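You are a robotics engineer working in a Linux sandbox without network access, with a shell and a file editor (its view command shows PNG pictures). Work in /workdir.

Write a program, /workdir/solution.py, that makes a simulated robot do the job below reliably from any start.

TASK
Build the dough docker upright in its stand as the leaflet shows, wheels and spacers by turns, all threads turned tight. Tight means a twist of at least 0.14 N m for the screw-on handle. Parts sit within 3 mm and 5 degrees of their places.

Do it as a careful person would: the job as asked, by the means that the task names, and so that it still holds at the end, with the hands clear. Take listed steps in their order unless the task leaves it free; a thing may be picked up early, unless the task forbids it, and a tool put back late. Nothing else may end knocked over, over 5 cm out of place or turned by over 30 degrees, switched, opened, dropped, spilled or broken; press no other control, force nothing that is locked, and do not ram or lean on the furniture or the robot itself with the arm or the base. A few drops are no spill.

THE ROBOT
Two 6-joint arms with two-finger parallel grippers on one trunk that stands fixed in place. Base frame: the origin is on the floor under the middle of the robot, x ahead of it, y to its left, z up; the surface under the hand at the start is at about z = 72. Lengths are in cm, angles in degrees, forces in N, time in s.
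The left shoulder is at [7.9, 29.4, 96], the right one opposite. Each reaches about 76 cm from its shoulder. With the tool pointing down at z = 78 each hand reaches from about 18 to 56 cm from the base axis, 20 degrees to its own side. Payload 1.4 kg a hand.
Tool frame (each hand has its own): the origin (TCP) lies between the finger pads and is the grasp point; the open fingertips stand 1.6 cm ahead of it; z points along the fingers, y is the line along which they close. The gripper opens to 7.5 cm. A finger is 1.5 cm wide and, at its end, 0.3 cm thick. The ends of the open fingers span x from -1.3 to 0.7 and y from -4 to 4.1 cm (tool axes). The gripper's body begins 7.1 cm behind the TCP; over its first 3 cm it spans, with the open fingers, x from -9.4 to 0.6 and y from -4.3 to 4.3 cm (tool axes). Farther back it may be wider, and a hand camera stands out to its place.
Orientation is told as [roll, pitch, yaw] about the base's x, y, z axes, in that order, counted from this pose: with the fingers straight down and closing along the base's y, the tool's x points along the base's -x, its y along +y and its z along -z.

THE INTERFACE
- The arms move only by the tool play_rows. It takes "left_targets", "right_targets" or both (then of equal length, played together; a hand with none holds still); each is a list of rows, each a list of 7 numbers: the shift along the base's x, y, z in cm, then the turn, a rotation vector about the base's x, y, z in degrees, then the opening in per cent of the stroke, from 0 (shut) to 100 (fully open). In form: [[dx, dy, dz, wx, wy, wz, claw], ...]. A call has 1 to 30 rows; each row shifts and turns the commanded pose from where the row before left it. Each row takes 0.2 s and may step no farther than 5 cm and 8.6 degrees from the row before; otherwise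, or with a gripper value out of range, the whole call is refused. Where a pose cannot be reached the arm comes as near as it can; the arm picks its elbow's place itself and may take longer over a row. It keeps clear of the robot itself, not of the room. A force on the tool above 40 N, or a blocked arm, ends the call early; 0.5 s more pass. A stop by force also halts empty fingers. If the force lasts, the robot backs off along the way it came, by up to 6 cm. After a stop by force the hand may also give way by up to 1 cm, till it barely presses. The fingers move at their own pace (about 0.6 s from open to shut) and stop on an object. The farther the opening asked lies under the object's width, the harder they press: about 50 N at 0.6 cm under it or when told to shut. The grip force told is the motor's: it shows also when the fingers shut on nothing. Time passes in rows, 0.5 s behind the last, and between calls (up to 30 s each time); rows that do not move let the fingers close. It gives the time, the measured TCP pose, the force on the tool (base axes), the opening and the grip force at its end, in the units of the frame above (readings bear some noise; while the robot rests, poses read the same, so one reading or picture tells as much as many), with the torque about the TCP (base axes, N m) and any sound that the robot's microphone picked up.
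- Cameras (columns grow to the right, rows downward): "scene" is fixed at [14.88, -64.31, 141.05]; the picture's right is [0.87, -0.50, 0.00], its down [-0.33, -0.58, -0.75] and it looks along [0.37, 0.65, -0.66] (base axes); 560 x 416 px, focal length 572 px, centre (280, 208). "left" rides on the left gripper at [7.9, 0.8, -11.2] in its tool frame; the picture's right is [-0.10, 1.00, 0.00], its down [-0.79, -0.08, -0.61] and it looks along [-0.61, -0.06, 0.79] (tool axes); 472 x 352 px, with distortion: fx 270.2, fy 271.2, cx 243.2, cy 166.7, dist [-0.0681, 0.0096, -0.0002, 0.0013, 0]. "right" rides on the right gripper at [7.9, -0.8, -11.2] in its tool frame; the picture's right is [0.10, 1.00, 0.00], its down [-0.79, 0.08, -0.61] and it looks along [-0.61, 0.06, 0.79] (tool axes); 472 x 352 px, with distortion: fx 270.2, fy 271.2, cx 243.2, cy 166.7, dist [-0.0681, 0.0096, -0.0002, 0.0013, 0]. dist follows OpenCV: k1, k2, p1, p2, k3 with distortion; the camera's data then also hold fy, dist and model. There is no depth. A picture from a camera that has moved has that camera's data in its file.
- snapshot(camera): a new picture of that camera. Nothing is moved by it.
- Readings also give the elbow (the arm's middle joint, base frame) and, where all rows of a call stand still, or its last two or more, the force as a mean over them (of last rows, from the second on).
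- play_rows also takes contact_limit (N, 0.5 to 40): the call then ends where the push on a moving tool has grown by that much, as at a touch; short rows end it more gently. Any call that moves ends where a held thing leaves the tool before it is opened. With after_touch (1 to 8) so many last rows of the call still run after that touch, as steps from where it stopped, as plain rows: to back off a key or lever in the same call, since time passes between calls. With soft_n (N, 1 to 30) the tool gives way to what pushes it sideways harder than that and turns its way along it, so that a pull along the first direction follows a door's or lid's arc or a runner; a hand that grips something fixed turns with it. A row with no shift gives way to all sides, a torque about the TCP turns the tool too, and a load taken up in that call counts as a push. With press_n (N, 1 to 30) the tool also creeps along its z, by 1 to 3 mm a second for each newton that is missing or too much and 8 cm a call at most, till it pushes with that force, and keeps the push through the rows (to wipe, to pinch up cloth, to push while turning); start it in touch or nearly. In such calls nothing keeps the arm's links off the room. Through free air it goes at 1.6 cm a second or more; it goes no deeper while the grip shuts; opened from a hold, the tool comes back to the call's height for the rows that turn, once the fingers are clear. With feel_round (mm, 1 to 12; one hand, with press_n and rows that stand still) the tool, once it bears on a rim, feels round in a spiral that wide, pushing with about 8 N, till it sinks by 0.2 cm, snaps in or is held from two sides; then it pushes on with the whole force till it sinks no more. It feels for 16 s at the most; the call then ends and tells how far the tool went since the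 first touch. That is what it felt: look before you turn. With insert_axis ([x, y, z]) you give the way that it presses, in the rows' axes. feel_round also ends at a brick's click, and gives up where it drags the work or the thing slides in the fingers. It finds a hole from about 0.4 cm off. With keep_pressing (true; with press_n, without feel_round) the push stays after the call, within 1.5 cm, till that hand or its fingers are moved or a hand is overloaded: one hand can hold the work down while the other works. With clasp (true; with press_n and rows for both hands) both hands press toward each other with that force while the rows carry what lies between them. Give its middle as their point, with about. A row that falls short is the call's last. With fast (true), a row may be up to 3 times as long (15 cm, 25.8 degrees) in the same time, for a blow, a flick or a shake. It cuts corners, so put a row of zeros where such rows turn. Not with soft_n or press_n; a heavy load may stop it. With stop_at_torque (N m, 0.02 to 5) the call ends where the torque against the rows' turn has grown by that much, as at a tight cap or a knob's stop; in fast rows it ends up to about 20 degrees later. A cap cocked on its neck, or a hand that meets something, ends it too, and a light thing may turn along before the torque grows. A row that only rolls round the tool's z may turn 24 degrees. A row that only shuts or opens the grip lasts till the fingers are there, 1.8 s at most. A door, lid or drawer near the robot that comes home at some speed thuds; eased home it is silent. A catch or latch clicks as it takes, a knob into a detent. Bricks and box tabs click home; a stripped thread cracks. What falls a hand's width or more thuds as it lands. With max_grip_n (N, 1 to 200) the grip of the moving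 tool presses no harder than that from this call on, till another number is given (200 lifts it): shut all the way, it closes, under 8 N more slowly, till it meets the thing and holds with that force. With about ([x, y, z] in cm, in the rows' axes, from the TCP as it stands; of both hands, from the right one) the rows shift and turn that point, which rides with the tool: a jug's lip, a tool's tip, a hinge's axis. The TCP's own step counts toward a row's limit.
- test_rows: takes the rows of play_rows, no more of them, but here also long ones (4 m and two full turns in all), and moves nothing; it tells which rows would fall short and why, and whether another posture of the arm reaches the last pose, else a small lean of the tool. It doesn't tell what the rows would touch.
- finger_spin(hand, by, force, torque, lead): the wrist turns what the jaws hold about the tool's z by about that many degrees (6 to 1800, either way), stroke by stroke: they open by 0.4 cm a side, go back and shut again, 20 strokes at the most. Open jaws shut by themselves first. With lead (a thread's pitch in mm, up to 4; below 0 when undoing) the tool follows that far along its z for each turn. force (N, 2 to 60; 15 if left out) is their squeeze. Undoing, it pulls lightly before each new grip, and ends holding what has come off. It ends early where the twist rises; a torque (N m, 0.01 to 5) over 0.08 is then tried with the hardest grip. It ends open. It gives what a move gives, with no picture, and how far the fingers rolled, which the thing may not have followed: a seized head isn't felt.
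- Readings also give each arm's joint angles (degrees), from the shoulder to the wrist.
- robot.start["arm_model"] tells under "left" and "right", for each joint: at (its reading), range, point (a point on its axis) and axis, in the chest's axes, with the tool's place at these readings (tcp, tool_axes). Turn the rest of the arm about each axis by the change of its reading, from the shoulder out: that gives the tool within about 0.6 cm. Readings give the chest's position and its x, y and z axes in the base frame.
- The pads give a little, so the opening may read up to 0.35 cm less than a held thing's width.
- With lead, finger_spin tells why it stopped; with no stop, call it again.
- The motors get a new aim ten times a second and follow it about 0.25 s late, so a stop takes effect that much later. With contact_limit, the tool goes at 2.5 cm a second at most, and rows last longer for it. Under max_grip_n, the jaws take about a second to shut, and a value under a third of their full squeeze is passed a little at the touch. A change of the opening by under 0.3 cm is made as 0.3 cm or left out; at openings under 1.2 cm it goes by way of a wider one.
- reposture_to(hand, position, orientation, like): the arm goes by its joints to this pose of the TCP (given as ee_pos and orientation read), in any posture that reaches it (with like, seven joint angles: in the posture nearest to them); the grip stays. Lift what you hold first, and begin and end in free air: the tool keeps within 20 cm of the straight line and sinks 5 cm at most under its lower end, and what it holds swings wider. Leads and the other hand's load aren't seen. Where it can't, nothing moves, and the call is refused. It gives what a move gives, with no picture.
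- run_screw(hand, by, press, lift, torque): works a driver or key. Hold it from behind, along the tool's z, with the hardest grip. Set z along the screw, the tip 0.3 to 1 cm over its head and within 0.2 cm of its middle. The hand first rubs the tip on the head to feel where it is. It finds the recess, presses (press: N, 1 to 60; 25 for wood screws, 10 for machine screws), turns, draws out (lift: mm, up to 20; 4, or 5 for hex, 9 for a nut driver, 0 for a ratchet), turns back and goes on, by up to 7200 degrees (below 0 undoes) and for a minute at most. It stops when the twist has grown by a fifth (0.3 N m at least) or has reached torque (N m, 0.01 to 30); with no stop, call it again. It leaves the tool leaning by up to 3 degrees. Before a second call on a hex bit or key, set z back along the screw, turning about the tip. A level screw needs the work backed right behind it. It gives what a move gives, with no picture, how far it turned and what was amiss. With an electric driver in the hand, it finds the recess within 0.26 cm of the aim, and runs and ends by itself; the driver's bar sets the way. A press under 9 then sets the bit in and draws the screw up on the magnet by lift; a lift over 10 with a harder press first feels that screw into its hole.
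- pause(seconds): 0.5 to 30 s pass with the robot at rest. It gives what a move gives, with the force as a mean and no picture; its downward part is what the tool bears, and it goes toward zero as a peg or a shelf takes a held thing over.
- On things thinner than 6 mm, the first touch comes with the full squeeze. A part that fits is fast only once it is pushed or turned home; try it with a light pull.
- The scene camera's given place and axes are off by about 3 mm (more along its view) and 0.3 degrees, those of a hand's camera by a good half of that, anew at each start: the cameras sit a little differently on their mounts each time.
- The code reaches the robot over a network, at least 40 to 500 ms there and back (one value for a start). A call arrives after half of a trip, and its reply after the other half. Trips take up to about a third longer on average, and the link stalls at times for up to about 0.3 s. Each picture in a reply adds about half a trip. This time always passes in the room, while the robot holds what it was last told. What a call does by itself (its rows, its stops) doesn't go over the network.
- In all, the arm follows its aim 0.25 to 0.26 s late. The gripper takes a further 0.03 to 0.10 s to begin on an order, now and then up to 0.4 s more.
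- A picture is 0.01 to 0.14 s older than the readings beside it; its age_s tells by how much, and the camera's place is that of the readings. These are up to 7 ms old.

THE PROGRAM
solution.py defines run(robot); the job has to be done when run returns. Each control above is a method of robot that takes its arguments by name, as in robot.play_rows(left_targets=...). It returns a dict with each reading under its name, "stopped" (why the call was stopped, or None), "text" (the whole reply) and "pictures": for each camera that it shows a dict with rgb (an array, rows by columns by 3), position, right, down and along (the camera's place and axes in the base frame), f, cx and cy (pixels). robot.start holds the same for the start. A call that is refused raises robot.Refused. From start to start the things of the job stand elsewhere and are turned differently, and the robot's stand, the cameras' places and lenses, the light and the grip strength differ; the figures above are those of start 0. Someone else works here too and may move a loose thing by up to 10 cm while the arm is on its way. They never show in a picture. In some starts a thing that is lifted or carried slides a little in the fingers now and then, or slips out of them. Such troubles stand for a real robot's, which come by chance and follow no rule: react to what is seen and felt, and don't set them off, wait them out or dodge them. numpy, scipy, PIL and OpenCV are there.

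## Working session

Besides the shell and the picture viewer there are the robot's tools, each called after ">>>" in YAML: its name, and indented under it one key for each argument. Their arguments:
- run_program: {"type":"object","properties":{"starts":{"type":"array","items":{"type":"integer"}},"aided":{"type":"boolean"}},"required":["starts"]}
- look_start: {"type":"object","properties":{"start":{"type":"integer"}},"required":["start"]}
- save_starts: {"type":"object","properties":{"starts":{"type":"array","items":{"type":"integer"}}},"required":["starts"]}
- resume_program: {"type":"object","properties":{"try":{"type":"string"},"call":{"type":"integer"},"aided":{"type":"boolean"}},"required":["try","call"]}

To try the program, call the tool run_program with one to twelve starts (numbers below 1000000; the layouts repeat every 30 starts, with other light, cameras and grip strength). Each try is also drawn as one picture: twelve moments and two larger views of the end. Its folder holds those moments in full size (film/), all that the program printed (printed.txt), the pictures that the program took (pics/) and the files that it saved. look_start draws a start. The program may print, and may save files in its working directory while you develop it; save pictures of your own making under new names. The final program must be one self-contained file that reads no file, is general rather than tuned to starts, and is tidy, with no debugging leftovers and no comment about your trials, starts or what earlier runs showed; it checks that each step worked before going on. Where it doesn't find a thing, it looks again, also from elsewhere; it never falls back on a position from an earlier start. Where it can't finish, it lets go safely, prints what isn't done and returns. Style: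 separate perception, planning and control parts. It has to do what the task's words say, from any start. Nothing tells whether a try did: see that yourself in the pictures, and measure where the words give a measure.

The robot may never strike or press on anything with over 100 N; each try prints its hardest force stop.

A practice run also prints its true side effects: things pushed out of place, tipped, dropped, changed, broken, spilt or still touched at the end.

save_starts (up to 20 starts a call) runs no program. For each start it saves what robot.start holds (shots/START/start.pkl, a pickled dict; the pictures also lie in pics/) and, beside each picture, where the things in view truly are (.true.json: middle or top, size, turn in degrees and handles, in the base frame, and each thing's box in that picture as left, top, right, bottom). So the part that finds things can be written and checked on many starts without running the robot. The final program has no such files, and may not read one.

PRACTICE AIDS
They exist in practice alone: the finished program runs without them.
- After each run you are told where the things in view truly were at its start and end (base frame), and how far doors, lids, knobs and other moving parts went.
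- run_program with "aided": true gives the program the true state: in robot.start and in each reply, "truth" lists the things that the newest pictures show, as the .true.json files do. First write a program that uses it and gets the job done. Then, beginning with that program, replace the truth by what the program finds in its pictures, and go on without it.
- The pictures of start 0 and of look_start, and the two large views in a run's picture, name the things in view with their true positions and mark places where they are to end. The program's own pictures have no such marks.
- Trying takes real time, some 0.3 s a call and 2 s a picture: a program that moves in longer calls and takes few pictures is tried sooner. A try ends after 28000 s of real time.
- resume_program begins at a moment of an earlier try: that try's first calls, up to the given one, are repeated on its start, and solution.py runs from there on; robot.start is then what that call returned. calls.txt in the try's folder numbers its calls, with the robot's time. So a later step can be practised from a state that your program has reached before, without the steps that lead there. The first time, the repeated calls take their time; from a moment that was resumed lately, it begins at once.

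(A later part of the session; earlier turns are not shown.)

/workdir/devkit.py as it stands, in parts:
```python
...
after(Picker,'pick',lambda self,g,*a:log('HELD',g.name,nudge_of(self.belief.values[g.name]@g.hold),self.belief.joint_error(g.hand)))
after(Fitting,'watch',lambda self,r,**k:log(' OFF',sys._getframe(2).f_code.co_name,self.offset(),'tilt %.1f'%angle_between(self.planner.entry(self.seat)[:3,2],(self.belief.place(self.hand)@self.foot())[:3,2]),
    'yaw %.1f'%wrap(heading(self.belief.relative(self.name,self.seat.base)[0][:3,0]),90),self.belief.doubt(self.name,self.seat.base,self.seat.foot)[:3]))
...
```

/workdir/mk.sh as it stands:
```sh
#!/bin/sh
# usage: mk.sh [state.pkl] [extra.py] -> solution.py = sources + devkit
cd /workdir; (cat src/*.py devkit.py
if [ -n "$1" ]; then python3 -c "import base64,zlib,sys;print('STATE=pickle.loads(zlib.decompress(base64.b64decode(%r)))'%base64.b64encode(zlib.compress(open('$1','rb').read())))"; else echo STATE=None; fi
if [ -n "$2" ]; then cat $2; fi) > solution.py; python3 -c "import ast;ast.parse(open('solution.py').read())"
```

```bash
cd /workdir && sed -i "s/after(Fitting,'watch',lambda self,r,\*\*k:/after(Fitting,'watch',lambda self,r,*a,**k:/" devkit.py && grep -n "after(Fitting" devkit.py | cut -c1-80; awk '$1>=36' runs/023_start35/log.txt | cut -c1-190 | head -70; cat fake.py | head -60
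```

```text
64:after(Fitting,'watch',lambda self,r,*a,**k:log(' OFF',sys._getframe(2).f_code
  36   81.7    see right spindle ok 0.83 len 561 share 0.82 surp 0 [ 0.03 -0.03  0.08 -0.03  0.03 -0.39]
  37   83.2   go straight right [ 35.47 -32.44  90.45] miss [-0.05  0.02 -0.12] F [-2.   0.4  1.1] Tz 0.01 w 5.0
  38   84.3   go trim right [ 35.54 -32.42  90.31] miss [0.   0.02 0.04] F [ 0.3 -0.3  1.8] Tz -0.02 w 5.0
  39   84.3    see right spindle ok 0.85 len 667 share 0.81 surp 1 [ 0.02 -0.    0.01 -0.11  0.18 -0.34]
  40   86.2   grip right True 0.88
  41   88.0   go straight right [ 35.36 -32.34  97.2 ] miss [-0.12  0.09 -0.45] F [ 0.2 -0.7 -3.3] Tz 0.02 w 0.88
  42   88.0    see right spindle ok 0.85 len 437 share 0.61 surp 0 [ 0.09 -0.04 -0.03 -0.17 -0.11  0.79]
  42   88.0 HELD spindle [-0.14 -0.   -0.06  0.15 -0.8   0.11] [-0.3  -0.37  0.2   2.01  0.86 -2.18]
  42   88.0 PRESENT
  43   92.4   go visit right [36.19  4.02 99.55] miss [-0.22 -0.01 -0.18] F [-5.3 -5.7 -5.1] Tz 0.0 w 0.88
  44   92.4    see right spindle ok 0.81 len 437 share 0.61 surp 0 [-0.04  0.01 -0.05  0.01  0.38  0.74]
  44   92.4    see right stand ok 0.97 len 113 share 0.13 surp 1 [ 0.04  0.12  0.18  0.06 -0.16  0.07]
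  45   98.3   go visit left [31.55 10.08 81.21] miss [-0.04  0.15 -0.14] F [-0.5  0.9  1.5] Tz 0.03 w 7.49
  46   98.3    see left stand GONE 0.11/0.29 len 712 share 0.99 surp 21 [-2.64  0.53  0.09 -0.1  -0.35 -0.78]
  46   98.3    see left spindle ok 0.81 len 125 share 0.19 surp 1 [ 0.2  -0.11  0.04 -0.27 -0.53 -1.13]
  47  102.3   go visit left [23.81 12.17 87.71] miss [ 0.14 -0.04  0.25] F [ 1.   0.9 -3. ] Tz -0.04 w 7.49
  48  102.3    see left stand GONE 0.19/0.43 len 633 share 1.00 surp 39 [-2.18  3.36 -0.97  1.41 -0.02 -0.09]
  48  102.3    see left spindle ok 0.78 len 243 share 0.51 surp 3 [ 0.18 -0.22 -0.03 -0.1  -0.28  3.07]
  49  107.4   go visit left [31.64 19.18 84.39] miss [ 0.13  0.14 -0.03] F [-4.3 -1.5  0.4] Tz 0.05 w 7.49
  50  107.4    see left stand GONE 0.19/0.33 len 743 share 1.00 surp 25 [-1.74  2.02  0.28  0.27  1.34 -1.7 ]
  50  107.4    see left spindle ok 0.87 len 156 share 0.31 surp 2 [ 0.21  0.02  0.13 -0.44 -0.4  -0.22]
  50  107.4 SAY the spindle and its seat cannot be seen together.
  50  107.4 PRESENT
  51  112.2   go visit left [ 23.12  50.19 100.88] miss [ 0.12  0.19 -0.12] F [-2.  -2.5 -3.1] Tz -0.05 w 7.49
  52  113.2   go visit right [36.52  3.96 99.47] miss [ 0.08 -0.06 -0.29] F [ 1.4  1.2 -0.9] Tz 0.04 w 0.88
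  53  113.2    see right spindle ok 0.81 len 432 share 0.63 surp 1 [-0.02  0.   -0.02  0.06  0.33  1.57]
  53  113.2    see right stand NO 0.00/0.47 len 85 share 0.11 surp 9 [-1.91  0.35 -0.18  0.06  0.42 -0.32]
  54  119.8   go visit left [25.48 14.22 91.14] miss [-0.06  0.03 -0.04] F [-2.2  1.6 -0.2] Tz -0.02 w 7.49
  55  119.8    see left left ok 0.92 len 225 share 1.00 surp 0 [-0.    0.    0.   -0.02  0.04 -0.06]
  55  119.8    see left stand GONE 0.08/0.25 len 678 share 1.00 surp 19 [-2.72  0.79  0.02 -0.05  0.18 -0.8 ]
  55  119.8    find stand [30.   4.8 73.2] 0.83 ok
  55  119.8    see left board 0 ok 0.96 len 404 share 0.77 surp 7 [ 0.06 -0.5   0.34 -0.36 -0.13 -0.24]
  55  119.8    see left board 1 ok 0.99 len 170 share 0.21 surp 1 [ 0.03 -0.09  0.02  0.03 -0.03 -0.1 ]
  55  119.8    see left spindle ok 0.71/0.71/0.71/0.71/0.62/0.48 len 256 share 0.54 surp 1 [ 0.22  0.13 -0.36  0.47 -0.49  2.17]
  55  119.8    see left wheel 3 ok 0.82 len 307 share 0.52 surp 1 [ 0.01 -0.01 -0.03 -0.17 -0.28  0.13]
  55  119.8    see left spacer 0 ok 0.85 len 71 share 1.00 surp 1 [-0.01 -0.02  0.05 -0.08 -0.   -0.  ]
  55  119.8    see left spacer 3 NO 0.87 len 26 share 0.33 surp 0 [-0.   -0.    0.   -0.01 -0.01 -0.  ]
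  55  119.8    see left handle ok 0.56/0.48 len 72 share 0.43 surp 0 [ 0.03  0.    0.   -0.    0.03  0.02]
  56  126.9   go visit left [ 23.3   50.03 101.04] miss [0.3  0.02 0.04] F [-1.4 -3.6 -2. ] Tz 0.05 w 7.49
  57  128.5   go visit right [ 30.44   4.83 100.24] miss [-0.13 -0.16  0.33] F [2.9 3.6 0.7] Tz 0.06 w 0.88
  58  128.5    see right spindle ok 0.78 len 436 share 0.61 surp 0 [-0.03  0.    0.03  0.1   0.2   1.05]
  58  128.5    see right stand ok 0.97 len 107 share 0.13 surp 1 [ 0.28 -0.12  0.06 -0.07 -0.3  -0.14]
  59  134.3   go visit left [27.38 11.87 81.62] miss [-0.11 -0.13  0.18] F [ 3.3 -1.4 -2.1] Tz 0.05 w 7.49
  60  134.3    see left stand ok 0.73/0.73 len 694 share 0.92 surp 3 [-0.28 -0.26  0.06  0.43  0.05  0.08]
  60  134.3    see left spindle ok 0.88 len 118 share 0.17 surp 7 [ 0.33  0.   -0.08 -0.06 -0.32  7.16]
  61  136.6   go straight right [31.14  1.29 96.39] miss [-0.09 -0.38  0.15] F [4.  4.  1.1] Tz -0.07 w 0.88
  62  136.6    see left stand ok 0.73/0.73 len 694 share 0.92 surp 1 [-0.06 -0.09 -0.05  0.29 -0.16  0.1 ]
  62  136.6    see left spindle ok 0.84 len 204 share 0.29 surp 3 [-0.03  0.06 -0.2  -0.28 -0.11  5.53]
  63  136.6    see right spindle ok 0.80 len 436 share 0.64 surp 1 [-0.05  0.    0.08  0.1   0.1   1.35]
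  63  136.6    see right stand ok 0.83 len 127 share 0.15 surp 4 [ 0.16 -0.07 -0.04 -0.21 -0.16 -0.18]
  63  136.6 SAY un
    job.build()
    ~~~~~~~~~^^
  File "solution.py", line 2070, in build
    self.persist(self.parts[0])
    ~~~~~~~~~~~~^^^^^^^^^^^^^^^
  File "solution.py", line 2239, in g
    fn(self,*a,**k); return f(self,*a,**k)
                            ~^^^^^^^^^^^^^
  File "solution.py", line 2087, in persist
    fitting.engage()
    ~~~~~~~~~~~~~~^^
  File "solution.py", line 1987, in engage
    self.enter(corner, twist)
    ~~~~~~~~~~^^^^^^^^^^^^^^^
  File "solution.py", line 1971, in enter
    self.keep_in_sight(both=depth < -1)
    ~~~~~~~~~~~~~~~~~~^^^^^^^^^^^^^^^^^
  File "solution.py", line 1882, in keep_in_sight
    if not self.watch(both) and not self.watch():
exec(open('dbg.py').read())
import sys,traceback
class Fake:
    class Refused(Exception): pass
    def __init__(self,s):
        self.start=start_of(s); self.K={h:Kinematics(self.start['arm_model'][h],self.start['chest position']) for h in HANDS}
        self.cmd={h:tool_reading(self.start,h) for h in HANDS}; self.q={h:self.K[h].solve(self.cmd[h]) for h in HANDS}; self.w={h:7.5 for h in HANDS}
        self.mount={h:inverse(self.cmd[h])@Picture(self.start['pictures'][h]).pose for h in HANDS}; self.calls=self.pics=self.rows=self.strokes=0
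        T=truth_of(s); self.T=[]; rng=np.random.default_rng(s)
        for n,m in(('docker stand',STAND),('docker spindle',SPINDLE),('spiked wheel board',BOARD),('docker parts board',BOARD),('spiked wheel',WHEEL),('red spacer',SPACER),('screw-on handle',HANDLE)):
            for t in T.get(n,[]):
                c=np.array(t['centre']); R=rotation([0,0,t['yaw']+90*(m is BOARD) if m is not HANDLE else rng.uniform(0,360)])
                if m in(STAND,BOARD,SPINDLE): c[2]=72+(m is SPINDLE)
                self.T.append([m,pose(c,R),t['tilt']])
        boards=[p for m,p,_ in self.T if m is BOARD]
        for e in self.T:
            if e[0] in(WHEEL,SPACER,HANDLE):
                tilt=abs(90-e[2]) if e[0] is HANDLE else min(e[2],180-e[2])
                if tilt>2 and boards:
                    b=min(boards,key=lambda b:np.linalg.norm(b[:2,3]-e[1][:2,3])); l=carry(inverse(b),e[1][:3,3])[:2]; k=np.argmax(np.abs(l)-[16,13.5]); out=b[:3,k]*np.sign(l[k])
                    e[1]=pose(e[1][:3,3],rotation(np.cross(UP,out)*tilt)@e[1][:3,:3])
        self.short={m.kind:c-sum(e[0] is m for e in self.T) for m,c in Finder.COUNT.items() if c>sum(e[0] is m for e in self.T)}
        for m,c in Finder.COUNT.items():
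            while sum(e[0] is m for e in self.T)<c and m is not BOARD:
                p=np.array([rng.uniform(25,55),rng.uniform(15,48)*(1 if m is WHEEL else -1),0])
                d=min(BOARD.blocks[0].moved(b).distance(p+[0,0,72.99]) for b in boards)
                if min(np.linalg.norm(e[1][:2,3]-p[:2]) for e in self.T if e[0] is not BOARD)>9 and (d>4 or d<0): self.T.append([m,pose(p+[0,0,72+(d<0)+m.height/2]),0])
    def play_rows(self,stop_at_torque=None,**k):
        self.calls+=1; stopped=None; text=''
        for h in HANDS:
            rows=k.get(h+'_targets',[]); assert len(rows)<=30
            for r in rows:
                self.rows+=1; assert np.linalg.norm(r[:3])<=5 and np.linalg.norm(r[3:6])<=8.6 and 0<=r[6]<=100
                self.cmd[h]=pose(self.cmd[h][:3,3]+r[:3],rotation(r[3:6])@self.cmd[h][:3,:3]); q=self.K[h].solve(self.cmd[h])
                if np.isnan(q).any() or (q<self.K[h].range[:,0]).any() or (q>self.K[h].range[:,1]).any(): text='as far as the arm can'; print('   LIMIT',h,q); self.cmd[h]=self.K[h].forward(self.q[h]); break
                b=Rig.BAND*[1,np.linalg.norm(self.cmd[h][:2,3]-self.K[h].points[0][:2])/50,1,1,1,1]; self.q[h]=np.clip(self.q[h],q-b,q+b); self.w[h]=r[6]*.075
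            if rows and self.w[h]==0:
                B=self.job.belief; p=self.K[h].forward(self.q[h])[:3,3]
                near=[(min(b.moved(B.place(n)).distance(p) for b in m.blocks)-(B.parents[n]==h)*99,m.width) for n,m in B.models.items() if m.width]
                self.w[h]=min(near)[1]-.08
        if stop_at_torque:
            self.strokes+=1
            if self.strokes>24: stopped='the torque grew'; self.cmd={h:self.K[h].forward(self.q[h]) for h in HANDS}
        r=dict(stopped=stopped,text=text,time_s=self.rows*.2+self.calls*.7)
        for h in HANDS:
            T=self.K[h].forward(self.q[h]); r[h+'_ee_pos']=T[:3,3]; r[h+'_orientation']=Rotation.from_matrix(T[:3,:3]@FINGERS_DOWN.T).as_euler('xyz',degrees=True); r[h+'_width']=self.w[h]
        return r
    def snapshot(self,camera):
        self.pics+=1; d=dict(self.start['pictures'][camera])
        if camera in HANDS:
            C=self.K[camera].forward(self.q[camera])@self.mount[camera]; d.update(position=C[:3,3],right=C[:3,0],down=C[:3,1],along=C[:3,2])
        return dict(pictures={camera:d})
def outline(eyes,picture,name):
    return Outline(picture,eyes.belief.models[name].shape,eyes.belief.relative(name,picture.camera)[0],eyes.blockers(picture,name))
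def sight(self,picture,name):
    if name in HANDS: return Sighting(True,False)
    o=outline(self,picture,name); return Sighting(o.length>40,False)
Eyes.sight=sight
def search(self,picture,model):
    B=self.belief
```

```bash
cd /workdir && cat src/g_eyes.py src/g_finder.py src/f_belief.py
```

```text
# ======================================================================================
# Perception, part 4: keeping track of things.
# ======================================================================================

Sighting = collections.namedtuple('Sighting', 'seen gone')


class Eyes:
    """Takes pictures and lays the things that the belief knows on them."""

    ENOUGH, GOOD, SHORTEST = 0.5, 0.75, 40
    UNREST = {'stand': [0.6, 0.6, 0, 0, 0, 3], 'spindle': [0.05, 0.05, 0.05, 1.5, 1.5, 0], 'wheel': [0.8, 0.8, 0.3, 6, 6, 5],
              'spacer': [0.8, 0.8, 0.3, 8, 8, 0], 'handle': [0.8, 0.8, 0.3, 6, 6, 8], 'board': [0.6, 0.6, 0, 0, 0, 2]}

    def __init__(self, rig):
        self.rig, self.belief = rig, rig.belief
        for camera, data in rig.robot.start['pictures'].items():
            place = Picture(data).pose
            if camera in HANDS:
                rig.mounts[camera] = inverse(self.belief.place(camera)) @ place
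                self.belief.put(camera + ' camera', rig.mounts[camera], [0.13, 0.13, 0.25, 0.2, 0.2, 0.2], camera)
            else:
                self.belief.put(camera + ' camera', place, [0.3, 0.3, 0.8, 0.35, 0.35, 0.35])

    def snap(self, camera):
        picture = self.rig.picture(camera)
        picture.camera = camera + ' camera'
        return picture

    def blockers(self, picture, name=None):
        """What may stand between the camera and a thing."""
        belief, blockers = self.belief, []
        back = inverse(belief.place(picture.camera))
        for hand in HANDS:
            model = gripper_at(hand, self.rig.openings[hand])
            own = picture.camera == hand + ' camera'
            margin = 0.12 if own or belief.parents.get(name) == hand else 0.5
            blockers.append((model.fingers + model.body[:1 if own else 4], back @ belief.place(hand), margin))
        for thing, model in belief.models.items():
            if thing != name and model is not BOARD:
                blockers.append((model.shape.solids, back @ belief.place(thing), 0.04))
        return blockers

    def clear_pixels(self, picture):
        """1 where no gripper is in the way, else 0."""
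        clear = np.ones(picture.rgb.shape[:2], np.float32)
        for solids, place, _ in self.blockers(picture)[:2]:
            for corners in (carry(place, solid.corners) for solid in solids):
                if corners[:, 2].min() > 1:
                    cv2.fillConvexPoly(clear, cv2.convexHull(np.int32(picture.project(corners))), 0)
        return cv2.erode(clear, np.ones((5, 5)))

    def match(self, picture, name):
        belief = self.belief
        place, slopes = belief.relative(name, picture.camera)
        distance = np.linalg.norm(place[:3, 3])
        axes = place[:3, :3].T @ swing(UP, place[:3, 3])
        floor = np.diag(np.square([0, 0, 0, 0.2, 0.2, 8 if name == 'spindle' else 0.2]))
        floor[:3, :3] = axes @ np.diag(np.square(distance * np.array([0.0005, 0.0005, 0.003]))) @ axes.T
        prior = slopes @ belief.covariance @ slopes.T + floor
        if name in HANDS:
            match = Match(picture, OPEN_FINGERTIPS, place, prior)
        else:
            shape = belief.models[name].shape_aloft if belief.parents[name] else belief.models[name].shape
            match = Match(picture, shape, place, prior, self.blockers(picture, name))
        match.slopes = slopes
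        return match

    def unsettle(self, name):
        """Allow that a thing has been pushed, or has slid in the fingers."""
        if self.belief.parents[name] in HANDS:
            self.belief.shake(name, [0.5, 0.15, 0.5, 3, 8, 3])
        else:
            self.belief.loosen(name, self.UNREST[self.belief.models[name].kind])

    def rematch(self, picture, name, match):
        """Where a thing fits poorly, see whether it has moved. The held spindle may have slid far down."""
        belief = self.belief
        before = after = belief.saved()
        bar, shortest = max(match.score, self.ENOUGH) + 0.08, 0.7 * match.outline.length
        for slide in np.arange(0, 5.5, 1.3) if name == 'spindle' and belief.parents[name] in HANDS else [0]:
            belief.values[name] = belief.values[name] @ shift(z=-slide)
            self.unsettle(name)
            trial = self.match(picture, name)
            if trial.score > bar and trial.outline.length > shortest:
                match, bar, after = trial, trial.score, belief.saved()
            belief.restore(before)
        belief.restore(after)
        return match

    def sight(self, picture, name):
        """Refine the belief by one thing in one picture, if it is seen there."""
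        belief, match = self.belief, self.match(picture, name)
        if match.outline.length < (Match.SHORTEST if name in HANDS else self.SHORTEST):
            return Sighting(False, False)
        if match.score < self.GOOD and name not in HANDS:
            match = self.rematch(picture, name, match)
        seen = match.support >= self.ENOUGH and match.surprise < 30
        if seen:
            belief.correct(match.slopes, match.prior, match.nudge, match.covariance)
        in_view = match.outline.share > (0.3 if belief.models.get(name) is BOARD else 0.75)
        return Sighting(seen, in_view and match.support < 0.42)

    def look(self, camera, *names):
        """Take a picture and sight these things in it. Tells which were seen."""
        picture = self.snap(camera)
        return {name for name in names if self.sight(picture, name).seen}


# ======================================================================================
# Perception, part 5: finding things whose places are not known.
# ======================================================================================

class Patch:
    """How a kind of thing looks from above: a patch of one tint, at some height, that stands out from its surround."""

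    AREA = (12.0, 72.0), (-64.0, 62.0)

    def __init__(self, tint, height, outline, band, cell, period=0, turns=1, hole=None, least=0.15):
        self.tint, self.height, self.cell, self.least = np.float32(unit(TINTS[tint])), height, cell, least
        self.reach = np.linalg.norm(outline, axis=1).max()
        self.angles = np.arange(turns) * period / turns
        self.kernels = []
        half = int((self.reach + band) / cell) + 1

        def filled(points):
            corners = np.int32(np.round((points[:, ::-1] / cell + half) * 16))
            return cv2.fillConvexPoly(np.zeros((2 * half + 1,) * 2, np.float32), corners, 1, shift=4)

        for angle in self.angles:
            inside = filled(outline @ spins(UP, angle)[:2, :2].T)
            outside = np.float32(ndimage.distance_transform_edt(1 - inside) * cell <= band) - inside
            if hole is not None:
                inside, outside = inside - filled(hole), outside / outside.sum() + filled(hole) / filled(hole).sum()
            self.kernels.append((inside / inside.sum(), outside / outside.sum()))

    def candidates(self, picture, camera, clear, most):
        """The points and headings at which a picture looks most like this patch, best first."""
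        x, y = np.meshgrid(*(np.arange(low, high, self.cell) for low, high in self.AREA), indexing='ij')
        points = np.stack([x, y, np.full(x.shape, self.height)], axis=-1)
        local = carry(inverse(camera), points)
        u, v = np.float32(np.moveaxis(picture.project(local), -1, 0))
        known = cv2.remap(clear, u, v, cv2.INTER_NEAREST) * np.float32(local[..., 2] > 0.55 * np.linalg.norm(local, axis=-1))
        values = cv2.remap(np.log(picture.rgb + 15) @ self.tint, u, v, cv2.INTER_LINEAR) * known
        scores = []
        for kernels in self.kernels:
            shares = [cv2.filter2D(known, -1, kernel, borderType=cv2.BORDER_CONSTANT) for kernel in kernels]
            inside, outside = (cv2.filter2D(values, -1, kernel, borderType=cv2.BORDER_CONSTANT) / (share + 1e-4)
                               for kernel, share in zip(kernels, shares))
            scores.append((inside - outside) * np.sqrt(np.clip(np.minimum(*shares) - 0.3, 0, 1) / 0.7))
        best, turns = np.max(scores, axis=0), np.argmax(scores, axis=0)
        peaks = np.argwhere(best >= np.maximum(ndimage.maximum_filter(best, int(min(1.5 * self.reach, 6) / self.cell)), self.least))
        peaks = sorted(map(tuple, peaks), key=lambda at: -best[at])[:most]
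        return [(points[at], self.angles[turns[at]]) for at in peaks]


class Finder:
    """Looks through pictures for the things of the job, and enters those whose edges fit into the belief."""

    COUNT = {STAND: 1, BOARD: 2, SPINDLE: 1, WHEEL: 5, SPACER: 4, HANDLE: 1}
    PATCHES = {STAND: Patch('blue', TABLE + 1.2, rectangle(16, 12), 1.5, 0.4, 180, 30),
               BOARD: Patch('slate', TABLE + 1, rectangle(32, 27), 1.5, 0.5, 180, 45),
               SPINDLE: Patch('yellow', TABLE + 6, circle(1.3), 1.2, 0.25, least=0.08),
               WHEEL: Patch('white', TABLE + 2.5, circle(1.6), 1.2, 0.15, hole=circle(0.4)),
               SPACER: Patch('red', TABLE + 1.6, circle(1.2), 0.8, 0.2),
               HANDLE: Patch('yellow', TABLE + 2.6, rectangle(5.9, 2.5), 1.0, 0.25, 180, 18, least=0.08)}
    TURNS = {STAND: ([0], 4), BOARD: ([0, 90], 3), SPINDLE: ([0, 30, 60], 8), WHEEL: ([0, 18], 6), SPACER: ([0], 0.1),
             HANDLE: ([0, 180], 6)}
    SURE = {STAND: 0.7, BOARD: 0.87, SPINDLE: 0.62, WHEEL: 0.6, SPACER: 0.7, HANDLE: 0.72}

    def __init__(self, eyes):
        self.eyes, self.belief = eyes, eyes.belief
        self.wanted, self.last_seen = dict(self.COUNT), {}

    def known(self, model):
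        return [name for name, kind in self.belief.models.items() if kind is model]

    def missing(self, model):
        return max(0, self.wanted[model] - len(self.known(model)))

    def lose(self, name):
        self.last_seen[self.belief.models[name]] = np.append(self.belief.spot(name)[:2], TABLE + BOARD_HEIGHT)
        self.belief.forget(name)

    def board_edge(self, point):
        """How far a point lies outside the nearest board (below 0: on it), and the direction away from it."""
        found = [(FAR, UP)]
        for board in map(self.belief.place, self.known(BOARD)):
            local = carry(inverse(board), point)[:2]
            beyond = np.abs(local) - BOARD.blocks[0].half[:2]
            found.append((beyond.max(), board[:3, beyond.argmax()] * np.sign(local[beyond.argmax()])))
        return min(found, key=lambda entry: entry[0])

    def ways_to_lie(self, model, point):
        """The height, the slope and the doubt about both with which a thing may rest near a point."""
        flat = [0.04, 0.3]
        if model in (STAND, BOARD, SPINDLE):
            return [(TABLE + BOARD_HEIGHT * (model is SPINDLE), np.eye(3), flat)]
        beyond, outward = self.board_edge(point)
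        reach, middle, ways = np.linalg.norm(model.skin[:, :2], axis=1).max(), TABLE + model.height / 2, []
        if self.missing(BOARD) and beyond > reach:
            return [(middle + BOARD_HEIGHT / 2, np.eye(3), [0.5, 8])]
        if beyond < 0.8:
            ways.append((middle + BOARD_HEIGHT, np.eye(3), flat))
        if beyond > model.width / 2 - 0.8:
            ways.append((middle, np.eye(3), flat))
        if -0.8 < beyond < reach + 0.8:
            ways += [(middle + 0.7, rotation(np.cross(UP, outward) * slope), [0.3, 8]) for slope in (12, 25, 42)]
        return ways

    def suppose(self, picture, name, model, place, doubt):
        """Enter a thing as lying where the picture shows it, at a known height and slope."""
        belief, (height, slope), spin = self.belief, doubt, self.TURNS[model][1]
        side = 0.4 + 0.08 * self.PATCHES[model].reach + 0.6 * (model is SPINDLE)
        belief.put(name, inverse(belief.place(picture.camera)) @ place, [side, side, 0.01, 10, 10, spin], picture.camera, model)
        along = place[:3, :3].T @ unit(place[:3, 3] - belief.spot(picture.camera))
        belief.loosen(name, np.pad(np.outer(along, along) * 9, (0, 3)))
        belief.attach(name, None)
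        belief.assume(name, None, place, [99, 99, height, slope, slope, 99])
        if model is SPINDLE:
            belief.put('holder', np.eye(4), [0.01] * 6, name, HOLDER)
            belief.attach('holder', None)

    def examine(self, picture, model, point, angle):
        """Try the ways in which a thing may lie at a candidate point, and keep the best if it fits."""
        belief, eye = self.belief, self.belief.spot(picture.camera)
        names = [model.kind] if self.COUNT[model] == 1 else [f'{model.kind} {k}' for k in range(self.COUNT[model])]
        name = next(name for name in names if name not in belief.models)
        before, trials = belief.saved(), []
        for (height, slope, doubt), spin in itertools.product(self.ways_to_lie(model, point), self.TURNS[model][0]):
            shown = height + {WHEEL: 0.9, SPACER: 0.1, HANDLE: 0.4}.get(model, point[2] - height)
            middle = eye + (point - eye) * (shown - eye[2]) / (point[2] - eye[2])
            place = pose([*middle[:2], height], slope) @ turn(z=angle + spin) @ shift(x=0.7 * (model is HANDLE))
            self.suppose(picture, name, model, place, doubt)
            match = self.eyes.match(picture, name)
            if match.outline.share > (0.3 if model in (SPINDLE, BOARD) else 0.5) and match.outline.length > 50:
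                belief.correct(match.slopes, match.prior, match.nudge, match.covariance)
                trials.append((match.score - 0.005 * doubt[1], belief.saved()))
            belief.restore(before)
        score, after = max(trials, key=lambda trial: trial[0], default=(0, None))
        if score >= self.SURE[model]:
            belief.restore(after)
        return score

    def is_taken(self, model, point):
        """Whether a thing that is known already lies at this point."""
        rivals = [name for name, kind in self.belief.models.items() if (kind is BOARD) == (model is BOARD) and model is not STAND]
        return any(block.moved(self.belief.place(name)).distance(point) < 0.3
                   for name in rivals for block in self.belief.models[name].blocks)

    def search(self, picture, model):
        """Enter the missing things of one kind that a picture shows."""
        if self.missing(model):
            camera, clear = self.belief.place(picture.camera), self.eyes.clear_pixels(picture)
            for point, angle in self.PATCHES[model].candidates(picture, camera, clear, self.wanted[model] + 3):
                if self.missing(model) and not self.is_taken(model, point):
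                    self.examine(picture, model, point, angle)

    def find_stand(self, picture):
        """Sight the stand, or find it anew. It keeps its place in the belief until it is seen elsewhere."""
        if 'stand' in self.belief.models and self.eyes.sight(picture, 'stand').seen:
            return True
        before = self.belief.saved()
        self.belief.forget('stand')
        self.search(picture, STAND)
        if self.missing(STAND):
            self.belief.restore(before)
            return False
        return True

    def review(self, camera):
        """Take a picture and bring all things up to date by it. The stand shows first how the camera is truly tilted."""
        belief, picture = self.belief, self.eyes.snap(camera)
        if self.eyes.rig.openings.get(camera, 0) > STROKE - 0.1:
            self.eyes.sight(picture, camera)
        seen = {'stand'} if self.find_stand(picture) else set()
        if self.missing(STAND) or belief.doubt(picture.camera, 'stand')[3:].max() > 1.2:
            return seen
        for model in list(self.COUNT)[1:]:
            for name in [name for name, kind in belief.models.items() if kind.kind == model.kind]:
                sighting = self.eyes.sight(picture, name)
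                if sighting.seen:
                    seen.add(name)
                elif sighting.gone and model is not SPINDLE and belief.parents[name] is None:
                    self.lose(name)
            known = set(self.known(model))
            self.search(picture, model)
            seen |= set(self.known(model)) - known
        self.note_holder()
        return seen

    def note_holder(self):
        """The holder keeps the spindle square to its board, which shows the turn far better. That board has a low peg, too."""
        belief = self.belief
        for board in self.known(BOARD) if self.known(SPINDLE) and belief.parents['spindle'] is None else ():
            place = belief.relative('spindle', board)[0]
            if BOARD.blocks[0].distance(place[:3, 3]) < 1 and np.linalg.norm(belief.spot('spindle') - belief.spot('holder')) < 1.5:
                belief.assume('spindle', board, place @ turn(z=-wrap(heading(place[:3, 0]), 90)), [99] * 5 + [0.3])
                belief.put('peg', shift(*(-np.sign(place[1, 3]) * PEG_ON_BOARD), BOARD_HEIGHT), [0.01] * 6, board, PEG)


# ======================================================================================
# Perception, part 3: one estimate of where the arms truly are and where the things lie.
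# ======================================================================================

class Belief:
    """A Kalman filter over the errors of the arms' joints and the poses of cameras and things.

    Each unknown has six numbers. A pose is held relative to its parent: the base (None), a
    hand or another thing. A hand's pose follows from its joint readings, a lasting offset
    for each joint, and the joints' play, which is forgotten as they move.
    """

    OFFSET = np.array([1.5, 2.5, 2.5, 3.0, 3.0, 3.0])
    PLAY = np.array([0.2, 0.25, 0.25, 0.3, 0.25, 0.25])
    PLAY_TRAVEL = 6.0
    DRIFT = 0.008

    def __init__(self, kinematics, joints):
        self.kinematics, self.joints = kinematics, dict(joints)
        self.values, self.slots, self.parents, self.models = {}, {}, {}, {}
        self.covariance = np.zeros((0, 0))
        for hand in HANDS:
            self.put(hand + ' offset', np.zeros(6), self.OFFSET)
            self.put(hand + ' play', np.zeros(6), self.PLAY)

    def put(self, name, value, spread, parent=None, model=None):
        """Enter an unknown, or enter it anew, forgetting all that was known of it."""
        if name not in self.slots:
            self.slots[name] = slice(len(self.covariance), len(self.covariance) + 6)
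            self.covariance = np.pad(self.covariance, (0, 6))
        self.values[name], self.parents[name] = value, parent
        if model:
            self.models[name] = model
        self.loosen(name, spread, keep=np.zeros(6))

    def saved(self):
        return [part.copy() for part in (self.values, self.slots, self.parents, self.models, self.covariance)]

    def restore(self, saved):
        self.values, self.slots, self.parents, self.models, self.covariance = (part.copy() for part in saved)

    def forget(self, name):
        self.models.pop(name, None)

    def loosen(self, name, spread, keep=None):
        """Add doubt: six standard deviations or a covariance."""
        slot = self.slots[name]
        if keep is not None:
            self.covariance[slot] *= keep[:, None]
            self.covariance[:, slot] *= keep
        self.covariance[slot, slot] += spread if np.ndim(spread) == 2 else np.diag(np.square(spread))

    def shake(self, name, spread):
        """Add doubt that is given in the axes of the hand that holds a thing. The spindle hardly spins between the pads."""
        change = adjoint(inverse(self.values[name]))
        change[5] *= 0.15 if self.models[name] is SPINDLE else 1
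        self.loosen(name, change @ np.diag(np.square(spread)) @ change.T)

    def spot(self, name, point=(0, 0, 0)):
        return carry(self.place(name), point)

    def moved(self, hand, joints, travel=0.0):
        travel = np.maximum(np.abs(joints - self.joints[hand]), travel)
        keep = np.exp(-travel / self.PLAY_TRAVEL)
        self.loosen(hand + ' offset', self.DRIFT * np.sqrt(travel))
        self.values[hand + ' play'] = self.values[hand + ' play'] * keep
        self.loosen(hand + ' play', self.PLAY * np.sqrt(1 - keep ** 2), keep)
        self.joints[hand] = joints

    def joint_error(self, hand):
        return self.values[hand + ' offset'] + self.values[hand + ' play']

    def true_joints(self, hand):
        return self.joints[hand] + self.joint_error(hand)

    def place(self, name):
        """The pose of a hand, camera or thing in the base frame."""
        if name is None:
            return np.eye(4)
        if name in HANDS:
            return self.kinematics[name].forward(self.true_joints(name))
        return self.place(self.parents[name]) @ self.values[name]

    def slopes(self, name):
        """How that pose is nudged, in base axes, by each of the unknowns."""
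        if name is None or name in HANDS:
            slopes = np.zeros((6, len(self.covariance)))
            for part in (' offset', ' play') if name else ():
                slopes[:, self.slots[name + part]] = self.kinematics[name].screws(self.true_joints(name))
            return slopes
        slopes = self.slopes(self.parents[name])
        slopes[:, self.slots[name]] += adjoint(self.place(name))
        return slopes

    def relative(self, name, frame):
        """The pose of one thing in the axes of another, and its slopes in the first one's own axes."""
        place = self.place(name)
        return inverse(self.place(frame)) @ place, adjoint(inverse(place)) @ (self.slopes(name) - self.slopes(frame))

    def doubt(self, name, frame, at=np.eye(4)):
        """The standard deviations of the frame at, which rides on a thing, as seen from another."""
        slopes = adjoint(inverse(at)) @ self.relative(name, frame)[1]
        return np.sqrt(np.diag(slopes @ self.covariance @ slopes.T))

    def attach(self, name, parent, frame=None, value=None):
        """Give a thing a new parent where it is now, or where value in the axes of frame is."""
        if value is not None:
            self.put(name, value, np.zeros(6), frame)
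        self.values[name], slopes = self.relative(name, parent)
        change = np.eye(len(self.covariance))
        change[self.slots[name]] = slopes
        self.covariance = change @ self.covariance @ change.T
        self.parents[name] = parent

    def correct(self, slopes, prior, six, left):
        """Take in that what has these slopes and the covariance prior lies at six, with covariance left."""
        gain = self.covariance @ slopes.T @ np.linalg.inv(prior)
        self.covariance = self.covariance - gain @ (prior - left) @ gain.T
        self.covariance = (self.covariance + self.covariance.T) / 2
        step = gain @ six
        for name, slot in self.slots.items():
            value = self.values[name]
            self.values[name] = value + step[slot] if value.ndim == 1 else value @ nudge(step[slot])

    def assume(self, name, frame, value, spread):
        """Take in that a thing lies at value in the axes of frame, within spread (its own axes)."""
        place, slopes = self.relative(name, frame)
        prior = slopes @ self.covariance @ slopes.T + 1e-8 * np.eye(6)
        gain = prior @ np.linalg.inv(prior + np.diag(np.square(spread)))
        self.correct(slopes, prior, gain @ nudge_of(inverse(place) @ value), prior - gain @ prior)
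```

```bash
cd /workdir && ./mk.sh && cat src/h_planning.py
```

```text
# ======================================================================================
# Planning: free postures, paths, viewpoints and grasps.
# ======================================================================================

TABLE_TOP = box(200, 300, 60, TABLE).moved(shift(x=110))
OWN_BODY = [box(60, 96, 0, 85).moved(shift(x=-16)), box(20, 36, 85, 140).moved(shift(x=-4)),
            *(drum(4, 85, 101).moved(shift(6, y)) for y in (30, -30))]
FAR = 4.0
APPROACH = 5.0


def tool_axes(yaw, tilt, lean=0.0):
    """Fingers that point toward yaw, raised by tilt from straight down, the camera beneath them."""
    return spins(UP, yaw) @ spins([0, -1, 0], tilt) @ spins([1, 0, 0], lean) @ FINGERS_DOWN


def poses(positions, axes):
    result = np.zeros(axes.shape[:-2] + (4, 4))
    result[..., :3, :3], result[..., :3, 3], result[..., 3, 3] = axes, positions, 1
    return result


def grid(*values):
    return [axis.ravel() for axis in np.meshgrid(*(np.asarray(v, float) for v in values), indexing='ij')]


def between(a, b, step):
    """Postures from a (left out) to b, no joint moving more than step from one to the next."""
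    count = max(1, int(np.ceil(np.abs(b - a).max() / step)))
    return a + (b - a) * np.arange(1, count + 1)[:, None] / count


def room_round(points, tools, blocks):
    """For each tool pose: the least distance of these points of the tool from the blocks, FAR at most."""
    middle = (points.min(0) + points.max(0)) / 2
    radius = np.linalg.norm(points - middle, axis=1).max()
    placed = points @ np.swapaxes(tools[:, :3, :3], 1, 2) + tools[:, None, :3, 3]
    room = np.full(len(tools), FAR)
    for block in blocks:
        near = block.distance(tools[:, :3, :3] @ middle + tools[:, :3, 3]) - radius < room
        if near.any():
            room[near] = np.minimum(room[near], block.distance(placed[near]).min(1))
    return room


class Planner:
    """All postures here are true ones: the joint readings plus the errors that the belief has found."""

    def __init__(self, belief, openings):
        self.belief, self.kinematics, self.openings = belief, belief.kinematics, openings
        self.keep_out, self.failed_grasps = [], []
        self.random = np.random.default_rng(0)

    def slack(self, hand, joints):
        return self.kinematics[hand].slack(joints - self.belief.joint_error(hand))

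    def strain(self, hand, joints):
        """How awkward postures are: near a limit, or with the wrist far from straight. Infinite if out of reach."""
        slack = self.slack(hand, joints)
        strain = np.maximum(15 - slack, 0) / 10 + np.abs(joints[..., 4] - 90) / 60 + np.abs(joints[..., 5]) / 200
        return np.where(slack > 3, strain, np.inf)

    def thing_blocks(self, names):
        return [block.moved(self.belief.place(name)) for name in names for block in self.belief.models[name].blocks]

    def held_by(self, hand):
        return [name for name in self.belief.models if self.belief.parents[name] == hand]

    def arm_blocks(self, hand):
        joints = self.belief.true_joints(hand)
        tool, marks = self.kinematics[hand].forward(joints), self.kinematics[hand].skeleton(joints)
        blocks = [block.moved(tool) for block in gripper_at(hand, self.openings[hand]).blocks]
        blocks += [rod(a, b, 4.0) for a, b in zip(marks, marks[1:])]
        return [Block(block.place, block.half + [0, 0, 1.5], block.radius + 1.5) for block in blocks]

    def obstacles(self, hand):
        names = [name for name in self.belief.models if self.belief.parents[name] != hand]
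        return [TABLE_TOP, *self.keep_out, *self.thing_blocks(names), *self.arm_blocks(other(hand))]

    def body_room(self, hand, joints, blocks):
        """The room round the arm behind its fingers. The robot shuns its own body by where it reads the arm to be."""
        kinematics, skin = self.kinematics[hand], gripper_at(hand, STROKE).body_skin
        marks = kinematics.skeleton(joints)
        forearm = marks[:, 1:2] + (marks[:, 2:3] - marks[:, 1:2]) * np.linspace(0, 1, 7)[:, None]
        links = np.concatenate([forearm, marks[:, 3:]], axis=1)
        rooms = [block.distance(links).min(1) - 4.0 for block in blocks]
        rooms.append(room_round(skin, kinematics.forward(joints), [*blocks, *OWN_BODY]))
        rooms.append(room_round(skin, kinematics.forward(joints - self.belief.joint_error(hand)), OWN_BODY) - 1.5)
        return np.min(rooms, axis=0)

    def clearance(self, hand, joints, blocks):
        """For each posture: the room round the whole arm and what it holds."""
        load = [carry(self.belief.values[name] @ shift(z=-slide), self.belief.models[name].skin)
                for name in self.held_by(hand) for slide in {0.0, self.belief.models[name].slide}]
        front = np.vstack([gripper_at(hand, self.openings[hand]).finger_skin, *load])
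        return np.minimum(room_round(front, self.kinematics[hand].forward(joints), [*blocks, *OWN_BODY]),
                          self.body_room(hand, joints, blocks))

    def path(self, hand, goal, margin=2.0):
        """Postures that lead to goal with margin all round, by way of up to three others; or None."""
        start, blocks = self.belief.true_joints(hand), self.obstacles(hand)
        kinematics = self.kinematics[hand]
        ends = self.clearance(hand, np.array([start, goal]), blocks) - 0.15
        spots = kinematics.forward(np.array([start, goal]))[:, :3, 3]

        def is_free(postures):
            away = np.linalg.norm(kinematics.forward(postures)[:, None, :3, 3] - spots, axis=2)
            return np.all(self.clearance(hand, postures, blocks) >= np.minimum(margin, (ends + 0.15 * away).min(1)))

        routes = [[goal]]
        for spread in (3, 6, 11, 18, 28):
            lifts = self.random.normal([0, -0.9, 0.2, -0.2, 0, 0], [0.4, 0.6, 0.8, 0.9, 0.6, 0.6], (3, 25, 6)) * spread
            first, middle, last = lifts + np.array([start, (start + goal) / 2, goal])[:, None]
            options = [[a, goal] for a in (*middle, *first[:8], *last[:8])] + [[a, b, goal] for a, b in zip(first, last)]
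            options += [[a, m, b, goal] for a, m, b in zip(first, middle, last)] if spread > 6 else []
            options = [route for route in options if self.slack(hand, np.array(route[:-1])).min() > 2]
            routes += sorted(options, key=lambda route: np.abs(np.diff([start, *route], axis=0)).max(1).sum())
        for route in routes if ends[1] > 0 else ():
            legs = list(zip([start, *route], route))
            if is_free(np.array(route)) and all(is_free(between(a, b, 1.5)) for a, b in legs):
                return np.vstack([between(a, b, 4.0) for a, b in legs])
        return None

    def line(self, hand, goal, step=1.5):
        """Postures that take the tool straight to a pose, as far as the arm can follow."""
        start = self.belief.place(hand)
        way, turning = np.split(step_between(start, goal), 2)
        count = max(1, int(np.ceil(max(np.linalg.norm(way) / step, np.linalg.norm(turning) / 6))))
        tools = [pose(start[:3, 3] + way * k / count, rotation(turning * k / count) @ start[:3, :3]) for k in range(1, count + 1)]
        postures = self.kinematics[hand].solve(tools)
        return postures[np.logical_and.accumulate(self.slack(hand, postures) > -4)]

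    def free_postures(self, hand, tools, cost, margin=2.5):
        """Of tool poses with these costs, the free postures, cheapest first."""
        joints = self.kinematics[hand].solve(tools)
        cost = cost + self.strain(hand, joints)
        order = [k for k in np.argsort(cost) if np.isfinite(cost[k])]
        blocks = self.obstacles(hand)
        for first in range(0, len(order), 40):
            batch = joints[order[first:first + 40]]
            yield from batch[self.clearance(hand, batch, blocks) >= margin]

    def viewpoints(self, hand, target, distance, dip, toward=None, rise=8.0):
        """Free postures whose camera has target rise degrees above its axis, best first.

        It is wanted at this distance, looking down by dip degrees, and toward this heading if one is given.
        """
        mount = self.belief.values[hand + ' camera']
        ray = mount[:3, :3] @ rotation([rise, 0, 0]) @ UP
        outward = heading(target - self.kinematics[hand].points[0])
        yaw, tilt, away = grid(outward + np.arange(-100, 101, 10), np.arange(-35, 71, 5), distance * np.array([0.85, 1, 1.2, 1.45]))
        axes = tool_axes(yaw, tilt)
        sight = axes @ ray
        tools = poses(target - sight * away[:, None] - axes @ mount[:3, 3], axes)
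        cost = np.abs(np.log(away / distance)) * 5 + np.abs(np.degrees(np.arcsin(-sight[:, 2])) - dip) / 20
        return self.free_postures(hand, tools, cost + (0 if toward is None else np.abs(wrap(yaw - toward)) / 15))

    def entry(self, seat):
        return self.belief.place(seat.base) @ shift(z=seat.entry)

    def deliveries(self, hand, holds, seat):
        """For each hold (rows) and each turn of the thing on its seat (columns): the tool's pose at the entry, and its cost."""
        entry, kinematics = self.entry(seat), self.kinematics[hand]
        turned = np.array([turn(z=angle) @ inverse(seat.foot) for angle in range(0, 360, max(seat.key, 10))]) @ holds[:, None]
        postures = [kinematics.solve(entry @ move @ turned) for move in seat.moves]
        costs = np.max([self.strain(hand, joints) for joints in postures], axis=0)
        for joints in postures if seat.sweeps else ():
            able = np.isfinite(costs)
            room = self.body_room(hand, joints[able], []) if able.any() else 0
            costs[able] += np.where(room > 0.3, np.maximum(2.5 - room, 0) / 2, np.inf)
        return entry @ turned, costs

    def grasps(self, name, seat=None):
        """The ways in which a hand can take a thing and then bring it to a seat, best first."""
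        model, place = self.belief.models[name], self.belief.place(name)
        holds, costs = model_holds(model, seat)
        others = [thing for thing in self.belief.models if thing != name and self.belief.parents[thing] not in HANDS]
        boards = [thing for thing in others if self.belief.models[thing] is BOARD]
        floors = [TABLE_TOP, *self.thing_blocks(boards)]
        things = self.thing_blocks(thing for thing in others if thing not in boards)
        stations = np.array([shift(z=rise) @ place @ holds for rise in (0, APPROACH / 2, APPROACH)])
        for failed in self.failed_grasps:
            alike = np.einsum('ij,nij->n', failed[:3, :3], stations[0, :, :3, :3]) > 2.8
            costs = costs + 1.5 * alike * (np.linalg.norm(stations[0, :, :3, 3] - failed[:3, 3], axis=1) < 2)
        found = []
        for hand in HANDS:
            joints = self.kinematics[hand].solve(stations)
            total = costs + self.strain(hand, joints).max(0) + max(0, -side_of(hand) * place[1, 3]) / 20
            index = np.flatnonzero(np.isfinite(total))
            if seat and len(index):
                total[index] += self.deliveries(hand, holds[index], seat)[1].min(1)
                index = index[np.isfinite(total[index])]
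            if not len(index):
                continue
            body = np.min([self.body_room(hand, station[index], floors + things) for station in joints], axis=0)
            for gap in model.gaps:
                opening = min(model.width + 2 * gap, STROKE)
                skin = np.vstack([gripper_at(hand, width).finger_skin for width in (opening, model.width)])
                below = room_round(skin, stations[0, index], floors)
                beside = np.min([room_round(skin, station[index], things) for station in stations], axis=0)
                tight = np.maximum(1.2 - beside, 0) * 2 + np.maximum(2 - body, 0) + (model.gaps[0] - gap) * 2
                found += [Grasp(total[index[k]] + tight[k], name, hand, holds[index[k]], opening)
                          for k in np.flatnonzero((below > 0.1) & (beside > 0.15) & (body > 0.9))]
        return sorted(found, key=lambda grasp: grasp.cost)

    def ground_under(self, point, reach):
        """The height of the level ground round a point; None where a board's edge runs there."""
        boards = self.thing_blocks(name for name, model in self.belief.models.items() if model is BOARD)
        beyond = min((np.max(np.abs(carry(inverse(block.place), point))[:2] - block.half[:2]) for block in boards), default=0)
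        return TABLE + BOARD_HEIGHT if beyond < -reach else TABLE if beyond > reach and len(boards) == 2 else None

    def resting_places(self, hand, name, seat=None):
        """Free, level places on which a hand can lay what it holds. With a seat: only those good for going on to it."""
        belief, model = self.belief, self.belief.models[name]
        things = self.thing_blocks(thing for thing, kind in belief.models.items() if thing != name and kind is not BOARD)
        reach, spots = np.linalg.norm(model.skin[:, :2], axis=1).max(), []
        for x, y in zip(*grid(np.arange(27, 50, 3), np.arange(-42, 43, 3))):
            ground = self.ground_under([x, y, TABLE], reach + 0.5)
            if ground and min(block.distance(np.array([x, y, ground + 0.5])) for block in things) > reach + 3:
                spots.append([x, y, ground + model.rest])
        if not spots:
            return
        places = np.array([pose(spot) @ turn(z=angle) for spot in spots for angle in range(0, 360, 20)])
        hold = inverse(belief.values[name])
        stations = [self.kinematics[hand].solve(shift(z=rise) @ places @ hold) for rise in (0, APPROACH)]
        costs = np.max([self.strain(hand, joints) for joints in stations], axis=0) / 2
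        costs += np.linalg.norm(places[:, :2, 3] - [38, 0.6 * belief.spot(name)[1]], axis=1) / 15 + (places[:, 2, 3] < TABLE + model.rest + 0.5)
        if model is HANDLE and seat:
            toward = unit(self.kinematics[hand].points[0][:2] - places[:, :2, 3])
            costs += 2 * (1 - (toward * places[:, :2, 0]).sum(1))
        blocks = [TABLE_TOP, *things]
        for k in [k for k in np.argsort(costs) if np.isfinite(costs[k])][:60]:
            if self.body_room(hand, np.array([joints[k] for joints in stations]), blocks).min() > 1.5:
                before = belief.saved()
                belief.put(name, places[k], np.zeros(6))
                good = not seat or bool(self.grasps(name, seat))
                belief.restore(before)
                if good:
                    yield places[k]


Grasp = collections.namedtuple('Grasp', 'cost name hand hold opening')

# Where a thing goes: its foot enters the base at a height, turned by a multiple of key. The tool must be able to make the moves
# from there, which may sweep near the robot's body. The other camera watches from a distance, looking down by dip.
Seat = collections.namedtuple('Seat', 'base entry foot key moves sweeps distance dip')
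QUARTER = 90.0
DEEPEST = 6.0
SEATS = {SPINDLE: Seat('stand', SOCKET_TOP, np.eye(4), 90, [shift(z=5), shift(z=SOCKET_FLOOR - SOCKET_TOP)], False, 22, 20),
         HANDLE: Seat('spindle', TIP, MOUTH, 1, [shift(z=2.5), turn(z=-QUARTER / 2), turn(z=-QUARTER - 5)], True, 19, 10),
         **{ring: Seat('spindle', TIP, shift(z=-ring.height / 2), 1, [shift(z=2.5), shift(z=-DEEPEST)], False, 19, 10)
            for ring in (WHEEL, SPACER)}}


def model_holds(model, seat):
    """Tool poses in a thing's own axes by which it can be held, and how little each is liked. Steep ones don't do for a seat."""
    if model is SPINDLE:
        yaw, tilt = grid(np.arange(0, 360, 10), [15, 20, 25, 30, 35])
        return poses([0, 0, TIP - 4.5], tool_axes(yaw, tilt)), np.abs(tilt - 22) / 15
    if model is HANDLE:
        yaw, tilt, lean, along = grid([180, 0], [-14, 0, 12, 24], [0, -12, 12, -22, 22], [0.9, -0.5])
        axes = tool_axes(yaw, tilt, lean)
        tips = np.column_stack([along, 0 * yaw, -0.9 + 0.013 * np.abs(tilt) + 0.04 * np.abs(lean)])
        return poses(tips - axes @ [0, 0, 1.6], axes), np.abs(tilt) / 20 + np.abs(lean) / 12 + (0.9 - along) / 2
    yaw, tilt, up = grid(np.arange(0, 360, 9), np.arange(17 if seat else -4, 53, 7), [0.22, 0.45])
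    axes, back = tool_axes(yaw, tilt), (0.4 if model is WHEEL else 0.15) - 0.02 * np.maximum(tilt - 31, 0)
    corners = spins(UP, yaw)[:, :, 0] * -back[:, None] + (up - model.height / 2)[:, None] * UP
    return poses(corners - axes @ Gripper.CORNER, axes), np.maximum((31 - tilt) / 12, (tilt - 31) / 7) + (up - 0.22) * 5
```

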